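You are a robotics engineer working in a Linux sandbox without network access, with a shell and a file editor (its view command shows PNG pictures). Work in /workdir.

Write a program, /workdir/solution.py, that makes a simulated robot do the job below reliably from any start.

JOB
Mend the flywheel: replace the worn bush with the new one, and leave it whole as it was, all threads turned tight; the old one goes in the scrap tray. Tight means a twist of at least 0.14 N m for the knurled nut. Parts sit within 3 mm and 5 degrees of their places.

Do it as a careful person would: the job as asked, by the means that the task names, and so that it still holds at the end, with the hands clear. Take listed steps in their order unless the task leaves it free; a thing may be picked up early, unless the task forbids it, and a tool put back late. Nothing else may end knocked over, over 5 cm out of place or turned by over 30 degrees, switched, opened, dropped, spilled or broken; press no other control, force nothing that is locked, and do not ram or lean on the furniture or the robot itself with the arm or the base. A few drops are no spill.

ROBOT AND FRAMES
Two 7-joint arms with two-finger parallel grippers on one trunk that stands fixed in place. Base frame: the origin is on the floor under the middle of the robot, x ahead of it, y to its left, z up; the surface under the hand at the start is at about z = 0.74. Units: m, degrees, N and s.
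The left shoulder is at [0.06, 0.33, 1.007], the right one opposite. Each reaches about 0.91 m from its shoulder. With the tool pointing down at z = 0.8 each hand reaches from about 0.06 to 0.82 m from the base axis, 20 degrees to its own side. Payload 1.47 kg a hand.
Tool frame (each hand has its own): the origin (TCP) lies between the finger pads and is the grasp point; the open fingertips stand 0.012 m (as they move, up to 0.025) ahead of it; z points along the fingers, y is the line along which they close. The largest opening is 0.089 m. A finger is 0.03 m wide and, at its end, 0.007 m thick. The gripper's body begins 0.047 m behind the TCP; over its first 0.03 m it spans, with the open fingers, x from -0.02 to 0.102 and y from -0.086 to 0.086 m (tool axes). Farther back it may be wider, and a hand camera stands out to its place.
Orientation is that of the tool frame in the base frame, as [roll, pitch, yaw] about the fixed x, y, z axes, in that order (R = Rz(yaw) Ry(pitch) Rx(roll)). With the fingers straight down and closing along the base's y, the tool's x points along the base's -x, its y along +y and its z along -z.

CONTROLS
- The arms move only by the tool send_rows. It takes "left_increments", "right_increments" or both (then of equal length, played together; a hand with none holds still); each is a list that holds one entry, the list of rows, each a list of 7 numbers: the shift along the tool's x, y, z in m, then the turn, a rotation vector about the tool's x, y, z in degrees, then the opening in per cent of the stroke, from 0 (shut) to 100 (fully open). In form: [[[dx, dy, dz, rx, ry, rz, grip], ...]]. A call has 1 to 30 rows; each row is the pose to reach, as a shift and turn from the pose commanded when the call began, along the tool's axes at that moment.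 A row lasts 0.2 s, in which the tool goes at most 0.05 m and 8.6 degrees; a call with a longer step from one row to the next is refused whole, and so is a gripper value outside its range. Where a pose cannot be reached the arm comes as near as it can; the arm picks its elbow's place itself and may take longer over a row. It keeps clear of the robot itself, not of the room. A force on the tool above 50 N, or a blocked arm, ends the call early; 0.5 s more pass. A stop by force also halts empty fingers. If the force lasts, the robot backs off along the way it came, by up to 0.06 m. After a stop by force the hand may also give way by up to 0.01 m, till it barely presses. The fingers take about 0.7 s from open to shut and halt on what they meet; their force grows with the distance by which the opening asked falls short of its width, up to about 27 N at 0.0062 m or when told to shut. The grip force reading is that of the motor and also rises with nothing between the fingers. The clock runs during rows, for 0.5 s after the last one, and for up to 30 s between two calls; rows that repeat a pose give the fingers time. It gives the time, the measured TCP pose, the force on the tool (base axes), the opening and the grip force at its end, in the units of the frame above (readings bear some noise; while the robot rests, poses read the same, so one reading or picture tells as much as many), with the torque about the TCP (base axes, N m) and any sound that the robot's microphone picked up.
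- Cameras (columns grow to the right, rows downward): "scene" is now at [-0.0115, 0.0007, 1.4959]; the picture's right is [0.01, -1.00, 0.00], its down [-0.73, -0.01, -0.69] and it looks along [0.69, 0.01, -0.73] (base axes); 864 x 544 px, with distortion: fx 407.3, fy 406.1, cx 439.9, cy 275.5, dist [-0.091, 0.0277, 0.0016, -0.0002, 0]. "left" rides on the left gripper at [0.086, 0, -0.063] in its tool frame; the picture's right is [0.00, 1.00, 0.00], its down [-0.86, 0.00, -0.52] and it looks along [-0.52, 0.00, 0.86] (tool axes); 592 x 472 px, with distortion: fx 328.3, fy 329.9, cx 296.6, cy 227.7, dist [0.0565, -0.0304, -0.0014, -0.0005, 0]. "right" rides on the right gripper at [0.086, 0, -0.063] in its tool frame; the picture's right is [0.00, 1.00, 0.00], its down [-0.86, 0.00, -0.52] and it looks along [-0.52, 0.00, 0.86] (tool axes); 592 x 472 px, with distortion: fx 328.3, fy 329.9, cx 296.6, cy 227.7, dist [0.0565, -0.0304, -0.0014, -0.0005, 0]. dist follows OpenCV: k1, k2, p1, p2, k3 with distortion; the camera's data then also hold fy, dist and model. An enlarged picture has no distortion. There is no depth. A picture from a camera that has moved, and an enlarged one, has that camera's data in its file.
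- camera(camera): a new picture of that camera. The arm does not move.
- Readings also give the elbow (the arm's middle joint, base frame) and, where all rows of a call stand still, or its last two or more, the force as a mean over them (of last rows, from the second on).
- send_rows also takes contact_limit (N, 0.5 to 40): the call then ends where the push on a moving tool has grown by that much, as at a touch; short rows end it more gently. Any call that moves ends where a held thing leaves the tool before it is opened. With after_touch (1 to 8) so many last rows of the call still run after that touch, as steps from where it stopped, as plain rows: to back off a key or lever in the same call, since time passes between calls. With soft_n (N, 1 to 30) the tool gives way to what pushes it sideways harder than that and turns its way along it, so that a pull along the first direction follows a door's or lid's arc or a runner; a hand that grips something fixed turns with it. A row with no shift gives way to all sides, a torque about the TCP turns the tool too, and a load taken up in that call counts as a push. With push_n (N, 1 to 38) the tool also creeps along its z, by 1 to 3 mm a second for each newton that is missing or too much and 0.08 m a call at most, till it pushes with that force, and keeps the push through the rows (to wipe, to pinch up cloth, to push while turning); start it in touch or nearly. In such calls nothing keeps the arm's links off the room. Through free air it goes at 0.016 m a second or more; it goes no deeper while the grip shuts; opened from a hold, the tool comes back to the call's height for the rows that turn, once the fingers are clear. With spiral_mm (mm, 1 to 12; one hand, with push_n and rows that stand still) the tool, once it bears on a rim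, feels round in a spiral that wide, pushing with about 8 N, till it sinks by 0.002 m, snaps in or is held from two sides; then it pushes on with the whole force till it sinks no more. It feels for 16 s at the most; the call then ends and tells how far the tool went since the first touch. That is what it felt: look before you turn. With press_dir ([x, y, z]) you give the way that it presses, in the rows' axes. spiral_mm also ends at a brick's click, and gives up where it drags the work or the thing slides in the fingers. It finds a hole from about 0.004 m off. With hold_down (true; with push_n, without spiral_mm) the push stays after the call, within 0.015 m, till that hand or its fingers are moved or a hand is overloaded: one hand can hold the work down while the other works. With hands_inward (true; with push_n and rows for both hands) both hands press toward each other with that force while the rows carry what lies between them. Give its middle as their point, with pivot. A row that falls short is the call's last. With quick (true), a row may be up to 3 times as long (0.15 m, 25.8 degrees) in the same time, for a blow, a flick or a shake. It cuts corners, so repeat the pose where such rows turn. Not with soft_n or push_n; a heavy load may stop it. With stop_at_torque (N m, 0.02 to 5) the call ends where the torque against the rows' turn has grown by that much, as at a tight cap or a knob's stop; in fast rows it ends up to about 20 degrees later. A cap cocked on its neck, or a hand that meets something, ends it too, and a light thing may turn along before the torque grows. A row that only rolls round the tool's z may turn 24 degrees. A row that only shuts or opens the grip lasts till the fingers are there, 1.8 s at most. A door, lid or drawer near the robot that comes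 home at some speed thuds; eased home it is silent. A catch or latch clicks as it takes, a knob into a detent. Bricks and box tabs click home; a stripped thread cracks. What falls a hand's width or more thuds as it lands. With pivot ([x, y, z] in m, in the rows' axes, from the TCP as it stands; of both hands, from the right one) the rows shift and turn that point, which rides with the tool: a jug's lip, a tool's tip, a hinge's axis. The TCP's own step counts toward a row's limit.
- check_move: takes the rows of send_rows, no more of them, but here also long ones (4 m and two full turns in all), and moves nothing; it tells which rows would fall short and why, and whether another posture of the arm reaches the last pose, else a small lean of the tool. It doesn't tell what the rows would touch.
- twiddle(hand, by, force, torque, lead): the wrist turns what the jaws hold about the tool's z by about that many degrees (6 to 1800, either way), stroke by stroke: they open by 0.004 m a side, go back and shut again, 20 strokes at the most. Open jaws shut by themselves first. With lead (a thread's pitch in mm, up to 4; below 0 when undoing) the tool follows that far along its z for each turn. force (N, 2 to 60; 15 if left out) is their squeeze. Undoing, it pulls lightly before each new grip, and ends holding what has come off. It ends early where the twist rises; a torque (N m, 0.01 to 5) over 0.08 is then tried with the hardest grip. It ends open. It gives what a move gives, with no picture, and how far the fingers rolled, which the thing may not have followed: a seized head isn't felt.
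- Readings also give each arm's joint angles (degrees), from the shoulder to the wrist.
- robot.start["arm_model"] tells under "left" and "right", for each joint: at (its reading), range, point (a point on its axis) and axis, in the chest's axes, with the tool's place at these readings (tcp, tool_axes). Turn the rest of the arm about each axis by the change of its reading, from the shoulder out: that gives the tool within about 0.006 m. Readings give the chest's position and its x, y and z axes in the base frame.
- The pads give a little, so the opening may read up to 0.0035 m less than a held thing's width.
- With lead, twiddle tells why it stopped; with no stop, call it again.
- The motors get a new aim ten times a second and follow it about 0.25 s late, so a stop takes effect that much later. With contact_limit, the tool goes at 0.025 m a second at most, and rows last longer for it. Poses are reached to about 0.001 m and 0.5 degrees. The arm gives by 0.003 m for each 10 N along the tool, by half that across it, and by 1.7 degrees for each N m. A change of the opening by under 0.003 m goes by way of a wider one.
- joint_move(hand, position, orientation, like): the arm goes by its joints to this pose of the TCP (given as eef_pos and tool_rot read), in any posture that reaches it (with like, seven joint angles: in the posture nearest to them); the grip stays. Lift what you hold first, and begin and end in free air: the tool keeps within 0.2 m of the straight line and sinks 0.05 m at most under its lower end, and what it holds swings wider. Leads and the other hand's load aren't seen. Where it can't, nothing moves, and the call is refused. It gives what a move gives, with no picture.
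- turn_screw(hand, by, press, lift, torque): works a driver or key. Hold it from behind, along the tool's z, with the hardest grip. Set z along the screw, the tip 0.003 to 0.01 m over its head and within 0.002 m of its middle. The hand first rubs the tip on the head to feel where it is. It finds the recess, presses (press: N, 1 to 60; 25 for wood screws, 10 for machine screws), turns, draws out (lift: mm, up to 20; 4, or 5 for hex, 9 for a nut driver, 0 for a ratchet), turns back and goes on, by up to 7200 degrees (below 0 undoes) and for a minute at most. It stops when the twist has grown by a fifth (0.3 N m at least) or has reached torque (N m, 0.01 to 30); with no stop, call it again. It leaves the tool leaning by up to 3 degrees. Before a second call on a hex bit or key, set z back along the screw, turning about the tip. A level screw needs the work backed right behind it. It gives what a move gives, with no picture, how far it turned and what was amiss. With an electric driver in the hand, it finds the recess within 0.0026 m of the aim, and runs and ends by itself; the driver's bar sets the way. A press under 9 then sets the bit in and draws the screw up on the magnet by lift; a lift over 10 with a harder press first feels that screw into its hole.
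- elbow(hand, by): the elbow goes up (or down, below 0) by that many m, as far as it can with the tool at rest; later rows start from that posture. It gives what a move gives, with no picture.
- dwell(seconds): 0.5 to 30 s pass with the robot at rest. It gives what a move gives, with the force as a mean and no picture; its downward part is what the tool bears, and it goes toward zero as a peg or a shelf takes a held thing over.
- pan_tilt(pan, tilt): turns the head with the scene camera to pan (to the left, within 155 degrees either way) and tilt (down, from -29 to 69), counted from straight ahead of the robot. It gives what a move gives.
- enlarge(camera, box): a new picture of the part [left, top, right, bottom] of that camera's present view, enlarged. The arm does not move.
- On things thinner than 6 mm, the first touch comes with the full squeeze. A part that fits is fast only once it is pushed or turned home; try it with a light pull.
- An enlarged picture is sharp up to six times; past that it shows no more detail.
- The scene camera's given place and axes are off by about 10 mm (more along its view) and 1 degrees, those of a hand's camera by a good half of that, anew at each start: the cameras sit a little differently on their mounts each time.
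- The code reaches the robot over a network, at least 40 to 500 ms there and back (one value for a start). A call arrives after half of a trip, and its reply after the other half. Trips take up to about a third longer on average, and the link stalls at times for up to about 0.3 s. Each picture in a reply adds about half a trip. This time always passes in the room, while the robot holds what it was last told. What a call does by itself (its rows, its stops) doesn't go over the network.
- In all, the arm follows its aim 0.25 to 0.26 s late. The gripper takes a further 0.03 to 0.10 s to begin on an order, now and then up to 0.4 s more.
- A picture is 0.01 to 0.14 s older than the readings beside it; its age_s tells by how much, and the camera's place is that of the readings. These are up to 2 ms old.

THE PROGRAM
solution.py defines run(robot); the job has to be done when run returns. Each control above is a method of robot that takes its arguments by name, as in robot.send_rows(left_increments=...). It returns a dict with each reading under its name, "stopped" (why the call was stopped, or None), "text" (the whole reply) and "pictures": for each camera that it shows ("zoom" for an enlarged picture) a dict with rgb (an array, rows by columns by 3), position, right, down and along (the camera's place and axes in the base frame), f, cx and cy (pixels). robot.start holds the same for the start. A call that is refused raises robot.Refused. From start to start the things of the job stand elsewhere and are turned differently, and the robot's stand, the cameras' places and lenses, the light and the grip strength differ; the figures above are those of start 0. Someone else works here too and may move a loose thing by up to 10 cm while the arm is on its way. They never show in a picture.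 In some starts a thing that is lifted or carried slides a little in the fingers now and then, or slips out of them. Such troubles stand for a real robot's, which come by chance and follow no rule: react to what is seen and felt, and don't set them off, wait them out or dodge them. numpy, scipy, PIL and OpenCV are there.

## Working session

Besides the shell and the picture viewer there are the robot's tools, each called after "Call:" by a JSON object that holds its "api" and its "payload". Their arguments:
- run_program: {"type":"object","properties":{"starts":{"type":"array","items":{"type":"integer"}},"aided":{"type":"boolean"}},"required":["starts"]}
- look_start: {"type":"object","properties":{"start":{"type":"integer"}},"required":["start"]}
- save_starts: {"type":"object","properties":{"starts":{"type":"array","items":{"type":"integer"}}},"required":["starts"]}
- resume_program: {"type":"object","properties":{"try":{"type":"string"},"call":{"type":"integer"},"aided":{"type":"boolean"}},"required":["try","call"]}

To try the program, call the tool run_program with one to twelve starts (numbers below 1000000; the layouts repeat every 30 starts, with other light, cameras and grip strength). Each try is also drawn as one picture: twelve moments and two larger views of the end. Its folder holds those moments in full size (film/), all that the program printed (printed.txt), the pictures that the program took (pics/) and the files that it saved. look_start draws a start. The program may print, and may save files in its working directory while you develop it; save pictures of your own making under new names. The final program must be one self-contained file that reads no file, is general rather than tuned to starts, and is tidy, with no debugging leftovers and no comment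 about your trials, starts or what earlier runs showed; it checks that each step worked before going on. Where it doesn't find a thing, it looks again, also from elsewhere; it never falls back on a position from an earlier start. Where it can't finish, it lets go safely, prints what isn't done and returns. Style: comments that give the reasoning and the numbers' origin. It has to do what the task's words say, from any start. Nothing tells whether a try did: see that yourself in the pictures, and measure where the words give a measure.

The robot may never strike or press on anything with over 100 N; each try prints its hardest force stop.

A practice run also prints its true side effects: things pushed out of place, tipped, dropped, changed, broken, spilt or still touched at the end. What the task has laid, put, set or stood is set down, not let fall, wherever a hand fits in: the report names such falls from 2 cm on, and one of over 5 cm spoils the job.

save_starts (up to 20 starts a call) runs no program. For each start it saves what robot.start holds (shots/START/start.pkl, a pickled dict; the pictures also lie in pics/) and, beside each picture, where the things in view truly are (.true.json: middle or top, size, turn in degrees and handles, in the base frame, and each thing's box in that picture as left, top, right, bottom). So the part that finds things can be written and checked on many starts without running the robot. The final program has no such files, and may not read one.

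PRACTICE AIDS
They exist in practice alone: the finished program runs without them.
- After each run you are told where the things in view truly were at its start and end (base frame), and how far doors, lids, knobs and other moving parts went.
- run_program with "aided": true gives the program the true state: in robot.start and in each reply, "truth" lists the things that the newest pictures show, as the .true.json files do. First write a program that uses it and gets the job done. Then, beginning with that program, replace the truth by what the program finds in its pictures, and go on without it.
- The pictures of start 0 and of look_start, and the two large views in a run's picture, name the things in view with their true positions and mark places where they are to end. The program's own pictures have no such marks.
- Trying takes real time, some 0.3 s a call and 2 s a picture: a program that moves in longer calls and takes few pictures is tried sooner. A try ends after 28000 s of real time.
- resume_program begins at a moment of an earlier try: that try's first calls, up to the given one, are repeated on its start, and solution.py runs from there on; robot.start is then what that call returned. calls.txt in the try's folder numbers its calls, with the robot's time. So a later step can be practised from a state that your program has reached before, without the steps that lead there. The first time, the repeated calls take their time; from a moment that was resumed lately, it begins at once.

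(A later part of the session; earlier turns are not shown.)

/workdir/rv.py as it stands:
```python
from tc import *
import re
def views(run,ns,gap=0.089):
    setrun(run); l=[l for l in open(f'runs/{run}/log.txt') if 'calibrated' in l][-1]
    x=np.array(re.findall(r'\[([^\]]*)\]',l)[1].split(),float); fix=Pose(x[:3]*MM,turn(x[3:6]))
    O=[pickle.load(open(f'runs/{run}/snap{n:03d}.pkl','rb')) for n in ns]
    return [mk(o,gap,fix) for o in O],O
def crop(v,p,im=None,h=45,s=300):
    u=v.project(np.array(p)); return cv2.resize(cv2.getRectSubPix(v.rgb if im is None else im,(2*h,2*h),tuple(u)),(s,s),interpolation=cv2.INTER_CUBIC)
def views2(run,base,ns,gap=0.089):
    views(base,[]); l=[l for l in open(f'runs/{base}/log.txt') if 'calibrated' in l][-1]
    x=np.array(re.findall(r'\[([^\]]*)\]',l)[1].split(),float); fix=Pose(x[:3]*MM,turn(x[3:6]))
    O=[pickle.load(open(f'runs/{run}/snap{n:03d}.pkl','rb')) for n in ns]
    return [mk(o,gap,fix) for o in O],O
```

```bash
cd /workdir && ls && cat build.sh && wc -l src/*.py && cat src/b_vision.py
```

```text
build.sh
cal.pkl
cal2.pkl
ds.py
ed.py
explore1.py
explore2.py
lg.sh
lib0.py
m.py
mont.py
pics
runs
rv.py
shots
slips.sh
solution.py
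src
start0
t10.py
t11.py
t12.py
t2.py
t3.py
t4.py
t5.py
t6.py
t7.py
t8.py
t9.py
t_cal.py
tab.py
tc.py
th.py
#!/bin/bash
# build.sh [dev]  -> m.py (importable, with DEV lines) and solution.py
cd /workdir; cat src/[a-e]_*.py > m.py
if [ "$1" = dev ]; then cat m.py src/z_dev.py ${2:-/dev/null} > solution.py; elif [ "$1" = final ]; then grep -v '#DEV' m.py > solution.py; fi
  214 src/a_geometry.py
  324 src/b_vision.py
   79 src/c_chart.py
  180 src/d_arm.py
  751 src/e_job.py
  107 src/v0.py
   57 src/v1.py
   21 src/x_drop.py
   16 src/x_insert.py
    6 src/x_peek.py
   17 src/x_posture.py
   10 src/x_twist.py
   44 src/z_dev.py
 1826 total


# -------------------------------------------------------------------- vision

def fingertip(gap):
    """How far the fingertips stand ahead of the TCP; they swing on an arc."""
    return np.interp(gap / MM, [20, 36, 44, 55, 70, 89], [25, 24.4, 23.8, 21.9, 18.7, 12.4]) * MM


def sample(image, pixels):
    pixels = pixels.astype(np.float32)
    return cv2.remap(image, pixels[..., 0], pixels[..., 1], cv2.INTER_LINEAR)


def edge_field(rgb, blur):
    """Per pixel, an edge's energy times cos and sin of twice its angle, and the energy.

    Shiny parts may be lighter or darker than what is behind them, so only an
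    edge's direction counts, not its sign. The root evens out the grain.
    """
    image = cv2.GaussianBlur(np.sqrt(rgb.astype(np.float32) + 4), (0, 0), blur)
    gx, gy = (cv2.Sobel(image, -1, *way) * (blur / 8) for way in ((1, 0), (0, 1)))
    return np.dstack([(gx * gx - gy * gy).sum(2), (2 * gx * gy).sum(2), (gx * gx + gy * gy).sum(2)])


GRAIN = 0.25 ** 2       # edges of less energy than this are the camera's grain


def doubled(normals):
    nx, ny = normals.T
    return np.c_[nx * nx - ny * ny, 2 * nx * ny]


def agreement(field, normals):
    """1 on a clear edge with the expected normal, 0 on none, -1 on one across it."""
    return np.sum(field[..., :2] * doubled(normals), -1) / (field[..., 2] + GRAIN)


class View:
    """A picture with its camera and, for the hand camera, the fingers in front of it."""

    def __init__(self, picture, mount_error=Pose(), tool=None, gap=None):
        self.rgb, self.tool, self.gap = picture["rgb"], tool, gap
        axes = np.column_stack([picture[k] for k in ("right", "down", "along")])
        self.given = Pose(picture["position"], axes)
        self.camera = self.given @ mount_error
        self.focal = np.array([picture["f"], picture.get("fy", picture["f"])])
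        self.centre = np.array([picture["cx"], picture["cy"]])
        self.distortion = picture.get("dist", np.zeros(5))
        self.size = np.array(self.rgb.shape[1::-1])
        self.fields = {}

    def colours(self):
        """Masks of the bench's green, the tray's red and the new bush's brass.

        They go by the logs of red and of blue over green, which shadows leave alone.
        The bench is the least red thing in view and even to 0.01; the leaflet, which
        comes next, is 0.2 off. The tray's red is near 1, the brass's blue near -1.
        """
        logs = np.log(cv2.GaussianBlur(self.rgb.astype(np.float32), (0, 0), 1.2) + 8)
        red, blue = logs[..., 0] - logs[..., 1], logs[..., 2] - logs[..., 1]
        bench = red < np.percentile(red, 30)
        masks = {"green": np.hypot(red - np.median(red[bench]), blue - np.median(blue[bench])) < 0.09,
                 "red": (red > 0.55) & (blue > -0.4),
                 "brass": (blue < -0.6) & (red < 0.5)}
        return {name: mask.astype(np.float32) for name, mask in masks.items()}

    def shows(self, colour, points):
        """Which of the points, a list or a grid of them, are seen in that colour."""
        shown = sample(self.colours[colour], self.project(points)).reshape(points.shape[:-1])
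        return (shown > 0.5) & self.sees(points)

    def project(self, points):
        q = self.camera.inverse().apply(points)
        depth = np.maximum(q[..., 2], MM)
        x, y = q[..., 0] / depth, q[..., 1] / depth
        k1, k2, p1, p2, _ = self.distortion
        r2 = np.minimum(x * x + y * y, 2)
        radial = 1 + k1 * r2 + k2 * r2 * r2
        return self.centre + self.focal * np.stack(
            [x * radial + 2 * p1 * x * y + p2 * (r2 + 2 * x * x),
             y * radial + 2 * p2 * x * y + p1 * (r2 + 2 * y * y)], -1)

    def scale(self, point):
        """Pixels per metre at that point."""
        return self.focal[0] / max((point - self.camera.p) @ self.camera.axis, 0.05)

    def sees(self, points):
        pixels = self.project(points)
        seen = np.all((pixels > 2) & (pixels < self.size - 3), -1)
        if self.tool is not None:
            # Each finger hides what lies behind two boxes: its pad and its knuckle.
            start = self.tool.inverse().apply(points)
            sight = self.tool.inverse().apply(self.camera.p) - start + 1e-9
            face, tip = self.gap / 2, fingertip(self.gap)
            boxes = np.array([[[-0.016, face - 0.3 * MM, -0.1], [0.016, face + 0.009, tip + MM]],
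                              [[-0.017, face + MM, -0.1], [0.017, face + 0.03, tip - 0.035]]])
            for corners in (*boxes, *(boxes * [1, -1, 1])):
                a, b = ((corner - start) / sight for corner in corners)
                seen &= np.maximum(np.minimum(a, b).max(-1), 0) > np.maximum(a, b).min(-1)
        return seen

    def image(self, with_hue):
        """The picture; for faint edges also its share of red, in which light and shade don't show."""
        if not with_hue:
            return self.rgb
        red, green, _ = cv2.split(self.rgb.astype(np.float32) + 8)
        return np.dstack([self.rgb, 300 * np.minimum(red / green, 1.1) ** 4])

    def field(self, blur, with_hue):
        key = max(1.0, round(2 * blur) / 2), with_hue
        if key not in self.fields:
            self.fields[key] = edge_field(self.image(with_hue), key[0])
        return self.fields[key]

    def outline(self, shape, pose, with_rim=True):
        """The shape's edge points in view, and their normals in the picture."""
        points, tangents = shape.outline(pose.inverse().apply(self.camera.p), with_rim)
        seen = self.sees(pose.apply(points)) & shape.distinct(points, pose)
        self.label = shape.label[seen]  #DEV
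        points, ahead = pose.apply(points[seen]), pose.apply((points + 0.1 * MM * tangents)[seen])
        return points, unit(self.project(ahead) - self.project(points))[:, ::-1] * [1, -1]

    def scores(self, shape, pose, shifts=np.zeros((1, 3)), blur=0.6 * MM):
        """For each shift, about the share of the outline that lies on edges."""
        points, normals = self.outline(shape, pose)
        if len(points) < 20:
            return np.zeros(len(shifts))
        field = self.field(blur * self.scale(pose.p), shape.on_edge(pose))
        return agreement(sample(field, self.project(points + shifts[:, None])), normals).mean(1)

    def match(self, shape, pose, reach):
        """Pair each outline point with the best edge within reach along its normal.

        Gives the points, and a function that tells for such points how far off
        their edges they are, in weighted pixels. The wheel's rim is too vague for this.
        """
        points, normals = self.outline(shape, pose, with_rim=False)
        if not len(points):
            return points, lambda moved: np.zeros(0)
        scale, pixels = self.scale(points.mean(0)), self.project(points)
        span = max(2.0, reach * scale)
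        steps = np.linspace(-span, span, 21)
        field = sample(self.field(0.3 * MM * scale, shape.on_edge(pose)), pixels + steps[:, None, None] * normals)
        slope = np.sqrt(np.maximum(field[..., 2] + np.sum(field[..., :2] * doubled(normals), -1), 0))
        before, here, after = slope[:-2], slope[1:-1], slope[2:]
        trust = (((here > before) & (here >= after)) * np.exp(-(steps[1:-1, None] / span) ** 2)
                 * np.maximum(agreement(field, normals)[1:-1], 0))
        best = (trust * np.sqrt(here)).argmax(0), np.arange(len(points))
        # A parabola through the three samples puts the edge between them.
        between = (before - after)[best] / np.minimum(2 * (before - 2 * here + after)[best], -1e-9)
        found = pixels + (steps[best[0] + 1] + np.clip(between, -1, 1) * span / 10)[:, None] * normals
        weight = np.sqrt(trust[best]) / max(1.0, 0.3 * MM * scale)
        self.off, self.trust = np.sum((found - pixels) * normals, 1) / scale, trust[best]  #DEV
        return points, lambda moved: np.sum((self.project(moved) - found) * normals, 1) * weight


def settle(misfit, x, leeway, tolerance=0.5):
    """One Gauss-Newton step on misfit(x), with x expected within its leeway of zero.

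    Misfits over the tolerance count less and less: they are glints and shadows.
    """
    r = misfit(x)
    J = np.column_stack([(misfit(x + 0.05 * e) - r) / 0.05 for e in np.eye(len(x))])
    pull, step = np.asarray(leeway, float) ** -2, np.zeros(len(x))
    for _ in range(10):
        weighted = J.T / (tolerance ** 2 + (r + J @ step) ** 2)
        step = -np.linalg.solve(weighted @ J + np.diag(pull), weighted @ r + pull * x)
    return x + step


def fit(views, shape, guess, leeway, axes=np.eye(3), reaches=(2, 1.2, 0.8)):
    """Draw a pose onto the edges, and give it with its score.

    leeway: how far it may shift (mm) along and turn (degrees) about the axes.
    """
    def pose_at(x):
        return guess.moved(axes @ x[:3] * MM, turn(axes @ x[3:]))

    def misfit(x):
        change = pose_at(x) @ undo
        return np.concatenate([off(change.apply(points)) for points, off in pairs])

    x = np.zeros(6)
    for reach in reaches:
        pairs = [view.match(shape, pose_at(x), reach * MM) for view in views]
        undo = pose_at(x).inverse()
        x = settle(misfit, x, leeway)
    return pose_at(x), np.mean([view.scores(shape, pose_at(x))[0] for view in views])


def best_of(results):
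    return max(results, key=lambda result: result[1])


def locate(view, shape, guesses, shifts, leeway, blur=0.8 * MM, axes=np.eye(3)):
    """Try each guess at each shift, and fit the best three of them."""
    tried = []
    for guess in guesses:
        scores = view.scores(shape, guess, shifts, blur)
        tried.append((guess.moved(shifts[scores.argmax()]), scores.max()))
    tried.sort(key=lambda result: -result[1])
    return best_of(fit([view], shape, guess, leeway, axes) for guess, _ in tried[:3])


def spins(shape, pose):
    """The pose in every turn about its axis that looks different."""
    return [pose @ Pose(R=turn(UP, a)) for a in (range(-30, 30, 5) if shape.spoked else [0])]


def calibrate(views, seen_at, bench):
    """Find the hand camera's mount error and the flywheel's pose, so that all views agree.

    seen_at: where each view by itself shows the flywheel. The unknowns are the
    mount's shift (mm) and turn, the spindle's x and y, and the spokes' heading.
    """
    first = Pose([*seen_at[-1].p[:2], bench], turn(UP, heading(seen_at[-1].R[:, 0])))

    def unpack(x):
        return Pose(x[:3] * MM, turn(x[3:6])), first.moved(np.r_[x[6:8], 0] * MM, turn(UP, x[8]))

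    def misfit(x):
        mount_error, flywheel = unpack(x)
        offs = []
        for view, pose, (points, off) in zip(views, seen_at, pairs):
            view.camera = view.given @ mount_error
            offs.append(off((flywheel @ pose.inverse()).apply(points)))
        return np.concatenate(offs)

    x = np.zeros(9)
    for _ in range(3):
        pairs = [view.match(FLYWHEEL, pose, MM) for view, pose in zip(views, seen_at)]
        for tolerance in (5, 0.5):
            x = settle(misfit, x, [20] * 3 + [2] * 3 + [30, 30, 10], tolerance)
        misfit(x)
        seen_at = [unpack(x)[1]] * len(views)
    calibrate.x = x  #DEV
    return unpack(x)


def hunches(view, shape, around):
    """Poses, lying any way, that would explain the edges within 0.12 m of a point.

    The picture is redrawn true to scale on planes across the line of sight, and
    the outline for each direction of the part's axis is slid over them.
    """
    cell, eye = 1.25 * MM, view.camera.p
    distance = np.linalg.norm(around - eye)
    facing = swing(UP, unit(around - eye))
    half = int(np.hypot(shape.radius, shape.height / 2) * 1.15 / cell)
    side = 2 * (96 + half) + 1
    grid = lattice(cell, side // 2 * cell, side // 2 * cell, 0).reshape(side, side, 3)
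    planes = {False: [], True: []}
    for share in (0.85, 0.95, 1.05, 1.17):
        points = Pose(eye + share * (around - eye), facing).apply(grid)
        pixels, seen = view.project(points), view.sees(points)[..., None]
        for with_hue in planes:
            field = edge_field(sample(cv2.blur(view.image(with_hue), (3, 3)), pixels), 1.0)
            planes[with_hue].append((points[half:, half:], field[..., :2] / (field[..., 2:] + GRAIN) * seen))
    # Axis directions about 14 degrees apart, on a sunflower spiral. A wheel can
    # lean on the stand, but not stay on edge.
    count = 200
    ways = [Pose(R=turn(UP, 137.5 * k) @ turn(Y, np.degrees(np.arccos(1 - 2 * k / count))))
            for k in range(count + 1)]
    if shape.spoked:
        ways = [spin for way in ways if not -0.85 < way.axis[2] < 0.35 for spin in spins(shape, way)[::2]]
    found = []
    for way in ways:
        centred = way.moved(-way.R @ shape.middle)
        local = Pose(R=facing.T) @ centred
        points, tangents = shape.outline(local.inverse().apply(-distance * UP), True)
        points, tangents = (each[shape.distinct(points, way)] for each in (points, tangents))
        at, ahead = (q[:, :2] * distance / (distance + q[:, 2:])
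                     for q in (local.apply(points), local.apply(points + MM * tangents)))
        template = np.zeros((2 * half + 1, 2 * half + 1, 2), np.float32)
        np.add.at(template, tuple(np.clip(np.round(at / cell), -half, half).astype(int).T + half),
                  doubled(unit(ahead - at) * [1, -1]) / len(at))
        for places, field in planes[shape.on_edge(way)]:
            _, score, _, (column, row) = cv2.minMaxLoc(cv2.matchTemplate(field, template, cv2.TM_CCORR))
            found.append((centred.moved(places[row, column]), score))
    # Only the best few at any one place, so that a look-alike can't crowd out the rest.
    kept = []
    for pose, _ in sorted(found, key=lambda result: -result[1]):
        sight = unit(pose.apply(shape.middle) - eye)
        if len(kept) < 40 and sum(angle(sight, other) < 3 for _, other in kept) < 8:
            kept.append((pose, sight))
    return kept


def hunt(views, shape, around, plausible):
    """The pose, lying any way, that all views bear out best, and its score."""
    tried = []
    for view in views:
        for pose, sight in hunches(view, shape, around):
            shifts = np.arange(-0.03, 0.03, 1.5 * MM)[:, None] * sight
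            scores = sum(other.scores(shape, pose, shifts, 1.2 * MM) for other in views)
            tried.append((pose.moved(shifts[scores.argmax()]), scores.max()))
    tried = sorted((t for t in tried if plausible(t[0])), key=lambda result: -result[1])
    guesses = [pose for pose, _ in tried[:12]]
    # On edge, the nut's band looks the same whichever side the collar is on.
    reverse = Pose(shape.tubes[-1, 1:].sum() * UP, turn(X, 180))
    guesses += [pose @ reverse for pose in guesses if shape.on_edge(pose)][:3]
    fits = [fit(views, shape, pose, [10] * 3 + [20] * 3, reaches=(4, 3, 2, 1.5, 1, 0.8)) for pose in guesses]
    return best_of([result for result in fits if plausible(result[0])] + [(None, 0)])


def find_tray(view, around, reach):
    """The tray's pose, or None: its rectangle laid over the most red and the least green."""
    cell, half = 2.5 * MM, 30
    side = 2 * round(reach / cell) + 1
    # At half its height the near wall's foot and the far wall's rim stand out alike.
    grid = (around + lattice(cell, reach, reach, 0)).reshape(side, side, 3)
    red, green = (view.shows(colour, grid + TRAY[2] / 2 * UP) for colour in ("red", "green"))
    votes = red.astype(np.float32) - green
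    patch = lattice(cell, half * cell, half * cell, 0).reshape(2 * half + 1, -1, 3)
    found = []
    for yaw in range(0, 180, 5):
        inside = np.all(np.abs(patch @ turn(UP, yaw)) <= TRAY / 2 + 3 * MM, -1)
        _, share, _, (column, row) = cv2.minMaxLoc(cv2.filter2D(votes, -1, inside / inside.sum()))
        found.append((Pose(grid[row, column], turn(UP, yaw)), share))
    pose, share = best_of(found)
    find_tray.share = share  #DEV
    return pose if share > 0.25 else None
```

```bash
cd /workdir && cat src/a_geometry.py && cat th.py
```

```text
"""Replace the flywheel's worn bush, with the right arm.

On the spindle sit, from below: bush, spoked wheel, clutch ring, knurled nut.
The upper three are taken off and parked on bare bench, the worn bush is stood
in the scrap tray, and the stack is built up again on the new bush.

The head camera tells roughly where things are. The hand camera, calibrated on
the flywheel itself, places each part by fitting its outline to the picture's
edges. Heights and the nut's twist are felt. Units: m, degrees, N.
"""
import contextlib
import functools

import cv2
import numpy as np
from scipy.spatial import KDTree
from scipy.spatial.transform import Rotation

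MM = 0.001
X, Y, UP = np.eye(3)


class Setback(Exception):
    """A step did not work, but may after a fresh look."""


class NoRoom(Setback):
    """The hand can't get to a place."""


class GiveUp(Exception):
    """The job cannot be finished."""


# ------------------------------------------------------------------ geometry

def unit(v):
    return v / np.maximum(np.linalg.norm(v, axis=-1, keepdims=True), 1e-12)


def apart(a, b):
    """Distance as seen from above."""
    return np.linalg.norm(a[..., :2] - b[..., :2], axis=-1)


def turn(axis, degrees=1.0):
    return Rotation.from_rotvec(np.radians(degrees) * axis).as_matrix()


def turn_vector(R):
    return np.degrees(Rotation.from_matrix(R).as_rotvec())


def angle(a, b):
    return np.degrees(np.arccos(np.clip(a @ b, -1, 1)))


def swing(a, b):
    """The shortest turn that takes direction a to b."""
    return turn(unit(np.cross(a, b) + 1e-9 * Y), angle(a, b))


def heading(v):
    return np.degrees(np.arctan2(v[1], v[0]))


def circle(radius, height, count):
    t = np.linspace(0, 2 * np.pi, count, endpoint=False)
    return np.c_[radius * np.cos(t), radius * np.sin(t), np.full(count, height)]


def lattice(step, *reach):
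    """Grid points within the given reach of the origin along x, y and z."""
    ticks = [np.arange(-round(r / step), round(r / step) + 1) * step for r in reach]
    return np.stack(np.meshgrid(*ticks, indexing="ij"), -1).reshape(-1, 3)


class Pose:
    """A frame: its origin p, and its axes as the columns of R."""

    def __init__(self, p=(0, 0, 0), R=np.eye(3)):
        self.p, self.R = np.array(p, float), R
        self.axis = R[:, 2]

    def __matmul__(self, other):
        return Pose(self.apply(other.p), self.R @ other.R)

    def apply(self, points):
        return points @ self.R.T + self.p

    def inverse(self):
        return Pose(-self.p @ self.R, self.R.T)

    def moved(self, shift, by=np.eye(3)):
        """Shifted, and turned about its own origin."""
        return Pose(self.p + shift, by @ self.R)

    def at_height(self, z):
        return Pose([*self.p[:2], z], self.R)


def levelled(pose):
    """A part seen within 3 degrees of upright is upright."""
    return pose.moved(0, swing(pose.axis, UP)) if angle(pose.axis, UP) < 3 else pose


def alike(a, b):
    return apart(a.p, b.p) < 0.015 and np.linalg.norm(turn_vector(a.R @ b.R.T)) < 22


def upright_steps(start, end):
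    """Rows of 2 cm at most, straight up or down."""
    rise = end.p[2] - start.p[2]
    return [start.moved(h * UP) for h in np.linspace(0, rise, 2 + int(abs(rise) / 0.02))[1:]]


class Shape:
    """A turned part, in mm, with its foot at the origin and its axis along z.

    tubes: its body, as (radius, from height, to height); bore: the hole's radius;
    edges: the circles that show in a picture, as (radius, height);
    spoked: the height of the wheel's spokes and rim, if it has them;
    polished: whether its faces are mirrors.
    """

    SPOKE = np.array([3.2, 27, 52]) * MM    # own radius; free length from, to
    RIM = np.array([60, 7]) * MM            # radius of its middle line; own radius

    def __init__(self, tubes, bore, edges, spoked=0, polished=False):
        self.tubes, self.edges = np.array(tubes) * MM, np.array(edges) * MM
        self.bore, self.spoked, self.polished = bore * MM, spoked * MM, polished
        self.height = self.tubes[:, 2].max()
        self.radius = self.RIM.sum() if spoked else self.tubes[:, 0].max()
        self.middle = self.height / 2 * UP
        cells = lattice(2 * MM, self.radius, self.radius, self.height / 2) + self.middle
        self.body = np.vstack([circle(r, h, 48) for r, *ends in self.tubes for h in ends]
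                              + [cells[self.contains(cells)]])
        if spoked:
            lengths = np.arange(*self.SPOKE[1:], 2 * MM)[:, None]
            self.body = np.vstack([self.body] + [lengths * way + (self.spoked + self.SPOKE[0]) * UP
                                                 for way in circle(1, 0, 6)])

    def contains(self, points):
        """Which points lie in a tube or the rim, deeper than the edges themselves."""
        r, h = np.hypot(points[..., 0], points[..., 1]), points[..., 2]
        inside = np.zeros(h.shape, bool)
        for radius, low, high in self.tubes:
            inside |= (r >= self.bore) & (r < radius - 0.2 * MM) & (h >= low) & (h <= high)
        if self.spoked:
            inside |= np.hypot(r - self.RIM[0], h - self.spoked) < self.RIM[1] - 0.3 * MM
        return inside

    def on_edge(self, pose):
        """On edge, a polished part mirrors the bench: only its upper half stands out, by hue."""
        return bool(self.polished and abs(pose.axis[2]) < 0.25)

    def distinct(self, points, pose):
        return (unit(points * [1, 1, 0]) @ pose.R[2] > 0.4) | (not self.on_edge(pose))

    def outline(self, eye, with_rim):
        """Edge points, 2 mm apart, that can be seen from eye, and their tangents."""
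        step = 2 * MM
        points = [circle(r, h, max(20, int(2 * np.pi * r / step))) for r, h in self.edges]
        tangents = [unit(np.cross(UP, p)) for p in points]
        rods = [(r, np.arange(low + step / 2, high, step)[:, None] * UP, UP)
                for r, low, high in self.tubes]
        if self.spoked:
            lengths = np.arange(*self.SPOKE[1:], step)[:, None]
            rods += [(self.SPOKE[0], lengths * way + self.spoked * UP, way)
                     for way in circle(1, 0, 6)]
            if with_rim:
                # Only the rim's middle shows: its flanks mirror the bench.
                line = circle(self.RIM[0], self.spoked, 60)
                rods.append((0.7 * self.RIM[1], line, unit(np.cross(UP, line))))
        for radius, line, way in rods:
            # A round rod shows the two lines where the sight grazes it.
            sight = eye - line
            sight -= np.sum(sight * way, 1, keepdims=True) * way
            k = radius / np.maximum(np.linalg.norm(sight, axis=1, keepdims=True), radius)
            aside = np.sqrt(1 - k * k) * np.cross(way, unit(sight))
            for side in (-1, 1):
                points.append(line + radius * (k * unit(sight) + side * aside))
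                tangents.append(np.broadcast_to(side * way, line.shape))
        self.label = np.concatenate([np.full(len(p), i) for i, p in enumerate(points)])  #DEV
        points, tangents = np.vstack(points), np.vstack(tangents)
        # A point is hidden where its line of sight passes through the body.
        ray = points + np.geomspace(1.5 * MM, 0.07, 28)[:, None, None] * unit(eye - points)
        seen = ~self.contains(ray).any(0)
        self.label = self.label[seen]  #DEV
        return points[seen], tangents[seen]


# Sizes as measured on the parts; a chamfer makes a face smaller than its tube.
NUT = Shape([(9, 0, 6), (19.8, 6, 16)], 4.8,
            [(19, 16), (19.7, 15.3), (5, 16), (19.6, 6.8), (8.7, 0), (5, 0)], polished=True)
RING = Shape([(18, 0, 8)], 7.2,
             [(17.4, 8), (17.9, 7.5), (7.45, 8), (17.9, 0.5), (7, 0.5)], polished=True)
BUSH = Shape([(17.5, 0, 4), (10.9, 4, 35)], 7.2,
             [(17.5, 0), (17.5, 4), (9.65, 35), (7.5, 35), (7.5, 0)])
WHEEL = Shape([(26, 0, 3), (21.4, 3, 31), (20, 31, 32)], 11.6,
              [(20, 32), (21, 31), (12, 32), (11.2, 31.2), (26, 3.3)], 12.7)
# The whole flywheel, from the bench up: hub, ring and nut.
FLYWHEEL = Shape([(21.7, 51, 80), (18, 80, 88), (19.8, 94, 104)], 0,
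                 [(19.1, 104), (4.7, 104)], 60.7)
# The bare stand: base plate (a square, taken as round), cone, collar, spindle, M8 tip.
STAND = Shape([(56, 0, 8), (23, 8, 36), (12, 36, 44), (6, 44, 87), (4, 87, 98)], 0, [])
TRAY = np.array([0.11, 0.085, 0.022])
TRAY_FLOOR = 0.004


def tray_body():
    points = lattice(2 * MM, *TRAY[:2] / 2, 0)
    wall = np.any(np.abs(points[:, :2]) > TRAY[:2] / 2 - 4 * MM, 1)
    return np.vstack([points + TRAY_FLOOR * UP, points[wall] + TRAY[2] * UP])
from rv import *
import os,time
mode=sys.argv[1]; names=sys.argv[2].split(',')
if mode=='full': Shape.distinct=lambda s,p,q:np.ones(len(p),bool)
NM={'wheel':'spoked wheel'}
for d in sorted(glob.glob(sys.argv[3] if len(sys.argv)>3 else 'runs/02[268]_*')):
    run=d[5:]; L=open(d+'/log.txt').read().split('\n'); snaps=sorted(int(f[-7:-4]) for f in glob.glob(d+'/snap*.pkl'))
    cal=[l for l in L if 'calibrated' in l][-1]; sp=np.array(re.findall(r'\[([^\]]*)\]',cal)[2].split(),float)
    for l in L:
        g=re.match(r'\[(\d+) \S+ hunt (.*?) (\[|None)',l)
        if not g or g[2].split()[-1] not in names: continue
        ns=[n for n in snaps if n<=int(g[1])][-3:]; V,O=views(run,ns)
        j=Job.__new__(Job); j.bench=sp[2]; j.stand=Pose(sp); j.held=None; j.parts=[]; j.tray=None
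        T={t['name']:t for o in O for t in o['truth']}
        if 'scrap tray' in T: t=T['scrap tray']; j.tray=Pose([*t['centre'][:2],sp[2]],turn(UP,t['yaw']))
        for n,S in(('worn bush',BUSH),('new bush',BUSH),('wheel',WHEEL),('clutch ring',RING),('knurled nut',NUT)):
            p=Part.__new__(Part); p.name=n; p.shape=S; t=T.get(NM.get(n,n)); p.lost=not t; j.parts.append(p)
            if t: p.pose=Pose(np.array(t['centre'])-S.middle,turn(UP,t['yaw']))
            if n==g[2]: part,tt=p,t
        j.new=j.parts[1]; ar=V[0].tool.apply(0.13*UP); t0=time.time()
        p,q=hunt(V,part.shape,ar,j.plausibility(part,V)); c=np.array(tt['centre']) if tt else np.zeros(3)
        e=np.linalg.norm(p.apply(part.shape.middle)-c)*1000 if p else 999
        print(run[:3],run[9:],g[1],g[2][-4:],'d%.2f'%apart(ar,c),'tt',tt and tt['tilt'],'OK ' if e<3 else 'no ','%.2f'%q,p and round(angle(p.axis,UP)),'%ds'%(time.time()-t0),flush=True)
```

```bash
cd /workdir && sed -n 1,400p src/e_job.py
```

```text
# ----------------------------------------------------------------------- job

PITCH = 1.25 * MM           # an M8 thread
THREAD = 8.1 * MM           # how far above its seat the nut rests on the thread's start
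TIGHT = 0.14                # N m, from the task
FIRM = 0.26                 # N m: the nut comes to a hard seat near here
SEEN = 0.5                  # a true outline scores 0.6 to 0.9, a chance one up to 0.4
HEADROOM = 0.018            # under a carried part
PATCH = 1.5e-4              # square m: a sixth of the smallest part; less is a speck
UPRIGHT = [9, 9, 0.05, 1, 1, 9]     # leeway of a part whose support is known


class Part:
    """A part of the flywheel, and what is known of it. Given in mm:

    seat: its foot's height over the bench when on the spindle;
    width, level: its diameter where it is gripped, and that place's height on it;
    depth: how far the fingertips can pass that place before they meet something.
    """

    def __init__(self, name, shape, seat, width, level, depth):
        self.name, self.shape = name, shape
        self.seat, self.width, self.level, self.depth = np.array([seat, width, level, depth]) * MM
        self.pose = None        # where it is, or was last
        self.on_spindle = False
        self.seated = False
        self.lost = False       # has to be searched for
        self.covered = False    # can't be seen or gripped till the wheel is off
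        self.failed = []        # tool poses at which gripping it went wrong

    def middle(self):
        return self.pose.apply(self.shape.middle)

    def holds(self):
        """Ways to hold it, as (cost, its pose in the tool frame), the plainest first.

        The pads always close on a diameter, but the tool may be pitched about it:
        to reach farther, or to stand up a part that has fallen over. Near the
        bench a pitched pad can only grip with its lower corner.
        """
        pads = [(0, 0, self.depth), (0.5, 0, 0.009)] + [
            (cost, side * x, depth) for cost, x, depth in ((1, 0.008, 0.007), (2, 0.012, 0.003))
            for side in (-1, 1)]
        holds = [(cost + abs(pitch) / 20,
                  Pose([x, 0, fingertip(self.width) - depth], turn(Y, 180 + pitch)) @ Pose(-self.level * UP))
                 for cost, x, depth in pads for pitch in range(-170, 181, 10)]
        return sorted((hold for hold in holds if self.fits_in(hold[1])), key=lambda hold: hold[0])

    def fits_in(self, hold):
        """Whether the fingers pass by all that is wider than the gripped place."""
        x, y, z = hold.apply(self.shape.body).T
        beyond = abs(y) - self.width / 2
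        return not np.any((beyond > MM) & (beyond < 0.02) & (abs(x) < 0.017) & (z < fingertip(self.width)))


class Job:
    def __init__(self, robot):
        self.robot, self.arm = robot, Arm(robot)
        self.worn = Part("worn bush", BUSH, 44, 22, 24, 11)
        self.new = Part("new bush", BUSH, 44, 22, 24, 11)
        self.wheel = Part("wheel", WHEEL, 48, 42.5, 24.5, 7.3)
        self.ring = Part("clutch ring", RING, 80, 36, 4, 3)
        self.nut = Part("knurled nut", NUT, 88, 39.6, 11, 7.5)
        self.parts = [self.worn, self.new, self.wheel, self.ring, self.nut]
        self.bench = 0.74       # as the task says, till it has been felt
        self.stand = self.tray = self.ground = None
        self.held = self.hold = None
        self.inspected = False
        self.mount = self.arm.pose.inverse() @ View(robot.start["pictures"]["right"]).given
        self.mount_error = Pose()
        self.head_error = np.zeros(3)

    # ---- what is where

    def seat_of(self, part):
        return self.stand.moved(part.seat * UP)

    def bodies(self, without=None):
        bodies = [self.stand.apply(STAND.body)]
        if self.tray:
            bodies.append(self.tray.apply(tray_body()))
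        return bodies + [part.pose.apply(part.shape.body) for part in self.parts
                         if not part.lost and part not in (without, self.held)]

    def chart(self, without=None):
        return Chart(self.ground, self.bodies(without))

    def scrapped(self):
        """Whether the worn bush is within the tray's walls and down on its floor."""
        if not self.tray or self.worn.lost or self.worn is self.held:
            return False
        body = self.tray.inverse().apply(self.worn.pose.apply(BUSH.body))
        return np.all(np.abs(body[:, :2]) < TRAY[:2] / 2) and body[:, 2].min() < TRAY_FLOOR + 0.004

    def strayed(self, part):
        """Whether it lies in the wheel's way. The new bush may stand close by from the start."""
        room = WHEEL.radius + (0 if part.shape is BUSH else part.shape.radius + 0.02)
        return not part.on_spindle and apart(part.middle(), self.stand.p) < room

    def parking_spot(self, part):
        """Bare bench near the spindle, with room for the hand and with a bare way there.

        It stays within reach, and on the bench, even if the part is shifted.
        """
        taken = self.chart(part).layers[0] > self.bench + MM
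        spots, room = Chart.GRID[::4, ::4], Chart.depth_in(~taken)[::4, ::4]
        distance = apart(spots, self.stand.p)
        # Wide stretches without bench are the leaflet and what lies beyond the edges.
        inland = Chart.depth_in(Chart.depth_in(taken) < 0.08)[::4, ::4] - 0.08
        taken &= apart(Chart.GRID, self.stand.p) > 0.075
        way = self.stand.p + np.linspace(0.3, 1, 8)[:, None, None, None] * (spots - self.stand.p)
        way_room = Chart.depth_in(~taken)[Chart.cells(way)].min(0)
        cost = (distance + 10 * np.maximum(part.shape.radius + 0.14 - distance, 0)
                + 10 * np.maximum(part.shape.radius + 0.06 - room, 0)
                + 2 * np.maximum(part.shape.radius + 0.02 - way_room, 0) + np.maximum(0.2 - inland, 0)
                + 10 * np.maximum(np.abs(apart(spots, SHOULDER) - 0.465) - 0.135, 0))
        return spots[np.unravel_index(cost.argmin(), cost.shape)] + self.bench * UP

    # ---- looking

    def hand_view(self, picture):
        view = View(picture, self.mount_error, gap=self.arm.gap)
        view.tool = view.given @ self.mount.inverse()
        return view

    def glance(self):
        return self.hand_view(self.robot.camera(camera="right")["pictures"]["right"])

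    def look_at(self, point, roll, distance):
        """A picture with the TCP that far above the point, leaning out if it is far away."""
        outward = unit((point - SHOULDER) * [1, 1, 0])
        for lean in np.arange(0, 1.3, 0.1):
            pointing = unit(lean * outward - UP)
            tool = tool_pose(point - distance * pointing, roll, pointing)
            if spare_reach(tool.moved(0.03 * UP)) > 0.008:
                self.travel(tool)
                return self.glance()
        raise Setback("the place is beyond the arm's reach")

    def overview(self, sideways=0.0):
        """An enlarged head picture of the bench that the right arm can reach."""
        self.arm.stand_aside()
        self.robot.pan_tilt(pan=heading([0.6, sideways - 0.04]), tilt=53)
        picture = self.robot.enlarge(camera="scene", box=[216, 136, 648, 408])["pictures"]["zoom"]
        view = View(picture)
        view.camera = view.given.moved(self.head_error)
        return view

    def flywheel_sightings(self, view):
        """The likeliest places of the flywheel in a head picture.

        The leaflet shows wheels too, but only the real one has green round it.
        """
        places = Chart.GRID[::2, ::2].reshape(-1, 3) + self.bench * UP
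        places = places[view.sees(places) & (apart(places, SHOULDER) < 0.78)]
        places = places[~view.shows("green", places[None] + 0.08 * UP)[0]]
        places = places[view.shows("green", places[:, None] + circle(0.08, 0.06, 24)).mean(1) > 0.3]
        tiles = np.round(places / 0.08) @ [1, 100, 0]
        found = []
        for tile in np.unique(tiles):
            here = places[tiles == tile]
            centre = Pose(here.mean(0))
            found.append(locate(view, FLYWHEEL, spins(FLYWHEEL, centre), here - centre.p, UPRIGHT, 2.5 * MM))
        found.sort(key=lambda result: -result[1])
        self.note("sightings", [(r.p.round(3), round(q, 2)) for r, q in found[:3]])  #DEV
        return [Pose(pose.p, turn(UP, heading(pose.R[:, 0]))) for pose, score in found[:3] if score > 0.25]

    def find_flywheel(self):
        for sideways in (0, -0.2, 0.2):
            view = self.overview(sideways)
            for sighting in self.flywheel_sightings(view):
                self.place_stand(sighting, view)
                try:
                    stand = self.measure_flywheel()
                except Setback:
                    continue
                seen, _ = locate(view, FLYWHEEL, [stand], lattice(2 * MM, 0.06, 0.06, 0), UPRIGHT, 1.5 * MM)
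                self.head_error = stand.p - seen.p
                view.camera = view.given.moved(self.head_error)
                self.place_stand(stand, view)
                return
        raise GiveUp("the flywheel was not found")

    def place_stand(self, stand, view):
        self.stand, self.bench, self.ground = stand, stand.p[2], None
        for part in self.parts:
            part.pose = self.seat_of(part)
            part.lost = part is self.new
            part.on_spindle = part.seated = not part.lost
        self.survey(view)

    def measure_flywheel(self):
        """Look from all round and from two heights, and feel the nut's top."""
        views, seen_at = [], []
        stand, reach = self.stand, 0.045
        for roll, distance in ((30, 0.09), (120, 0.07), (210, 0.07), (210, 0.02), (120, 0.02), (30, 0.02)):
            view = self.look_at(stand.apply(FLYWHEEL.height * UP), roll, distance)
            guess, _ = locate(view, FLYWHEEL, spins(FLYWHEEL, stand)[4:9], lattice(2.5 * MM, reach, reach, 0.02),
                              [9, 9, 9, 0.05, 0.05, 9], 1.5 * MM)
            pose, score = locate(view, FLYWHEEL, [guess], lattice(MM, 0.004, 0.004, 0.006), [9, 9, 9, 1, 1, 2])
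            self.note("cal view", roll, (pose.p * 1000).round(1), round(score, 2))  #DEV
            if score < SEEN - 0.1:
                raise Setback("this is not the flywheel")
            views.append(view)
            seen_at.append(pose)
            stand = Pose([*np.mean([seen.p for seen in seen_at], 0)[:2], self.bench], guess.R)
            reach = 0.025
        # Views from straight above can't tell a lower bench from a higher camera.
        self.arm.set_fingers(0)
        top = tool_pose(stand.apply((FLYWHEEL.height + fingertip(0)) * UP), 30)
        self.arm.move(top.moved(0.012 * UP))
        if not self.arm.probe(top.moved(-0.02 * UP), MM, 3):
            raise Setback("the nut was not felt")
        bench = self.arm.pose.p[2] - fingertip(0) - FLYWHEEL.height
        self.note("felt", bench, self.arm.force)  #DEV
        self.arm.move(self.arm.pose.moved(0.015 * UP))
        self.mount_error, stand = calibrate(views, seen_at, bench)
        self.note("calibrated", calibrate.x.round(2), stand.p, [round(view.scores(FLYWHEEL, stand)[0], 2) for view in views])  #DEV
        if np.mean([view.scores(FLYWHEEL, stand)[0] for view in views]) < SEEN:
            self.mount_error = Pose()
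            raise Setback("the views of the flywheel do not agree")
        return stand

    def survey(self, view):
        """Chart the bench from a head picture; give the places where something new shows."""
        tray = find_tray(view, self.stand.p, 0.42)
        if tray and not (self.tray and apart(tray.p, self.tray.p) < 0.03):
            self.tray = tray
        if self.new.lost:
            # Other kits farther along the bench have brass parts too.
            brass = view.shows("brass", Chart.GRID + (self.bench + 0.015) * UP)
            for place in self.blobs(brass, self.stand.p):
                pose, score = locate(view, BUSH, [Pose(place)], lattice(1.5 * MM, 0.02, 0.02, 0), UPRIGHT)
                self.note("brass", pose.p.round(3), round(score, 2))  #DEV
                if score > SEEN and apart(place, self.stand.p) < 0.42:
                    self.new.pose, self.new.lost = Pose(pose.p), False
                    break
        before = self.ground
        self.ground = clutter_heights(view, self.bench, np.vstack(self.bodies()))
        if before is not None:
            return (self.ground > self.bench + MM) & (Chart.widened(before, 0.005) < self.bench + MM)

    def blobs(self, mask, near):
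        """The middles of a chart mask's patches, the nearest first."""
        _, labels, stats, _ = cv2.connectedComponentsWithStats(mask.astype(np.uint8))
        large = np.flatnonzero(stats[:, cv2.CC_STAT_AREA] * Chart.CELL ** 2 > PATCH)
        places = [Chart.GRID[labels == label].mean(0) + self.bench * UP for label in large if label]
        return sorted(places, key=lambda place: apart(place, near))

    def confirm(self, part):
        """Correct a loose part's pose from a new picture; give how far off it was."""
        pose, score = locate(self.glance(), part.shape, spins(part.shape, part.pose),
                             lattice(1.5 * MM, 0.024, 0.024, 0), UPRIGHT)
        self.note("confirm", part, pose, score)  #DEV
        if score < SEEN:
            raise Setback("it is not where it was expected")
        shift = apart(pose.p, part.pose.p)
        if part.shape.on_edge(pose) and shift < 0.008:
            return 0        # one view can mistake one edge of its band for the other
        part.pose = levelled(pose)
        return shift

    def check_hold(self):
        """See how the part sits between the pads, where it can slide and swivel."""
        part = self.held
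        view = self.hand_view(self.robot.enlarge(camera="right", box=[148, 180, 444, 416])["pictures"]["zoom"])
        expected, gripped = view.tool @ self.hold, Pose(part.level * UP)
        guesses = [(expected @ gripped).moved(0, turn(view.tool.R[:, 1], tilt)) @ gripped.inverse()
                   for tilt in range(-20, 21, 4)]
        pose, score = locate(view, part.shape, guesses, lattice(MM, 0.012, 0, 0.009) @ view.tool.R.T,
                             [9, 0.5, 9, 0.3, 9, 2], axes=view.tool.R)
        self.note("hold", part, pose, score, "slid", ((pose.p - expected.p) @ view.tool.R * 1000).round(1))  #DEV
        if score < SEEN - 0.1:
            raise Setback("it sits awry in the fingers")
        self.hold = view.tool.inverse() @ pose

    def search(self, part):
        """Look for a lost part: where it was last, where the bench has changed, on the stand."""
        last = part.middle()
        if self.search_near(part, last):
            return True
        changed = self.survey(self.overview())
        if not part.lost:
            return True
        places = self.blobs(changed, last)[:5] + [self.stand.p] + ([self.tray.p] if self.tray else [])
        return any(self.search_near(part, place, (75, 165, 300)) for place in places)

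    def plausibility(self, part, views):
        """A test of a pose: the part rests on something, takes no other's place, and has its colour."""
        others = np.vstack(self.bodies(part))

        def plausible(pose):
            body = pose.apply(part.shape.body)
            height = body[:, 2].min() - self.bench
            borne = height < 0.004 or neighbours.query(body[::3], distance_upper_bound=0.012)[0].min() < np.inf
            overlap = part.shape.contains(pose.inverse().apply(others)).sum()
            brass = np.mean([view.shows("brass", body[None, ::10]) for view in views])
            # On edge, it can only have come to rest on the bench or the stand's plate.
            return (borne and -0.005 < height < (0.013 if part.shape.on_edge(pose) else STAND.height + 0.003)
                    and overlap < 0.15 * len(body) and (brass > 0.25) == (part is self.new))

        neighbours = KDTree(others)
        return plausible

    def search_near(self, part, place, rolls=(30, 120, 230)):
        """Find a part, however it lies, from three sides."""
        around = np.r_[place[:2], self.bench + (0.05 if apart(place, self.stand.p) < 0.1 else 0.02)]
        self.arm.set_fingers(0.089)
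        for _ in range(2):
            try:
                views = [self.look_at(around, roll, 0.13) for roll in rolls]
            except Setback:
                return False
            pose, score = hunt(views, part.shape, around, self.plausibility(part, views))
            self.note("hunt", part, pose, score)  #DEV
            if score < SEEN - 0.1 or apart(pose.p, around) < 0.04:
                break
            around = pose.apply(part.shape.middle)      # so far aside, some views have missed it
        if score < SEEN:
            return False
        if part is self.ring and pose.axis[2] < 0:
            pose = pose @ Pose(RING.height * UP, turn(X, 180))      # its faces are alike
        part.pose, part.lost = levelled(pose), False
        part.on_spindle = apart(part.middle(), self.stand.p) < 0.008 and angle(pose.axis, UP) < 40
        self.ground[apart(Chart.GRID, part.middle()) < part.shape.radius + 0.035] = self.bench
        return True

    # ---- moving

    def travel(self, goal):
        """Go to the goal, or to above it, clear of all and otherwise low.

        All stays above a bush's height, in case one has been moved unseen. A load
        may slide 15 mm in the fingers, so it gets more room and goes by feel.
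        """
        arm, chart, points = self.arm, self.chart(), hand_points(self.arm.gap)
        if self.held:
            points = np.vstack([points, self.hold.apply(self.held.shape.body[::5])])
        route = [arm.pose] + arm.route(goal, 0.022)
        heights = np.array([
            pose.p[2] + max(0, chart.overlaps(pose.apply(points))[2] + (HEADROOM if self.held else 0.01),
                            self.bench + BUSH.height + 0.008 - pose.apply(points)[:, 2].min())
            for pose in route])
        end = goal.at_height(heights[-1])
        # One hump, which begins a row early and ends a row late, with even slopes.
        heights = np.minimum(np.maximum.accumulate(heights), np.maximum.accumulate(heights[::-1])[::-1])
        rows_apart = np.abs(np.subtract.outer(*[np.arange(len(route))] * 2))
        heights = np.max(heights - 0.02 * np.maximum(rows_apart - 1, 0), 1)
        way = [pose.at_height(height) for pose, height in zip(route, heights)]
        way = upright_steps(arm.pose, way[0]) + way[1:] + upright_steps(way[-1], end) + [end] * 2
        if arm.follow(way, **({"contact_limit": 8} if self.held else {})):
            raise Setback("it met something on the way")

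    def rise(self, height):
        self.arm.move(self.arm.pose.moved(max(height, 0.01) * UP), 0.008)

    def placings(self, part, hold, spot, chart):
        """Tool poses, with costs, that set a part so held down on a spot.

        A part let down within 30 degrees of upright rights itself. One that is
        upside down has to be laid on its side first, and gripped anew.
        """
        found, points = [], hand_points(part.width + 0.016)
        for cost, tilt in ((0, 0), (3, 15), (3, -15), (5, 30), (5, -30), (20, 90), (20, -90)):
            if tilt and (part is self.wheel or any(best < cost for best, _ in found)):
                break
            tipped = Pose(R=turn(hold.R[1], tilt))
            lowest = tipped.apply(part.shape.body)[:, 2].min()
            tool = tipped.moved(-np.r_[tipped.apply(part.shape.middle)[:2], lowest]) @ hold.inverse()
            found += rated([Pose(spot, turn(UP, a)) @ tool for a in range(0, 360, 15)], points, chart, cost)
        return found

    def choose(self, options):
        """The cheapest of (cost, tool pose, ...) that hits nothing and is truly in reach."""
        self.arm.raise_elbow()
        refused = []
        for cost, tool, *rest in sorted(options, key=lambda option: option[0]):
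            if cost > 50 or len(refused) > 10:
                break
            if not any(alike(tool, other) for other in refused):
                self.note("option", round(cost, 1), "roll", round(roll_of(tool)), "lean", round(angle(tool.axis, -UP)), "spare", round(spare_reach(tool), 3))  #DEV
                if self.arm.reaches(tool.moved(0.05 * UP), tool):
                    return (tool, *rest)
                refused.append(tool)
        raise NoRoom("the hand can't get there")

    def plan_grip(self, part, spot):
        """The tool pose and opening to grip a part with, so that it can be set down on the spot."""
        chart, options = self.chart(part), []
        for cost, hold in part.holds:
            if any(best < cost for best, _, _ in options):
                break
            tools = [part.pose @ Pose(R=turn(UP, a)) @ hold.inverse() for a in range(0, 360, 15)]
            tools = [tool for tool in tools if not any(alike(tool, bad) for bad in part.failed)]
            grips = [(grip_cost, tool, part.width + play) for extra, play in ((0, 0.022), (1, 0.009))
                     for grip_cost, tool in rated(tools, hand_points(part.width + play), chart, cost + extra)]
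            if grips:
```

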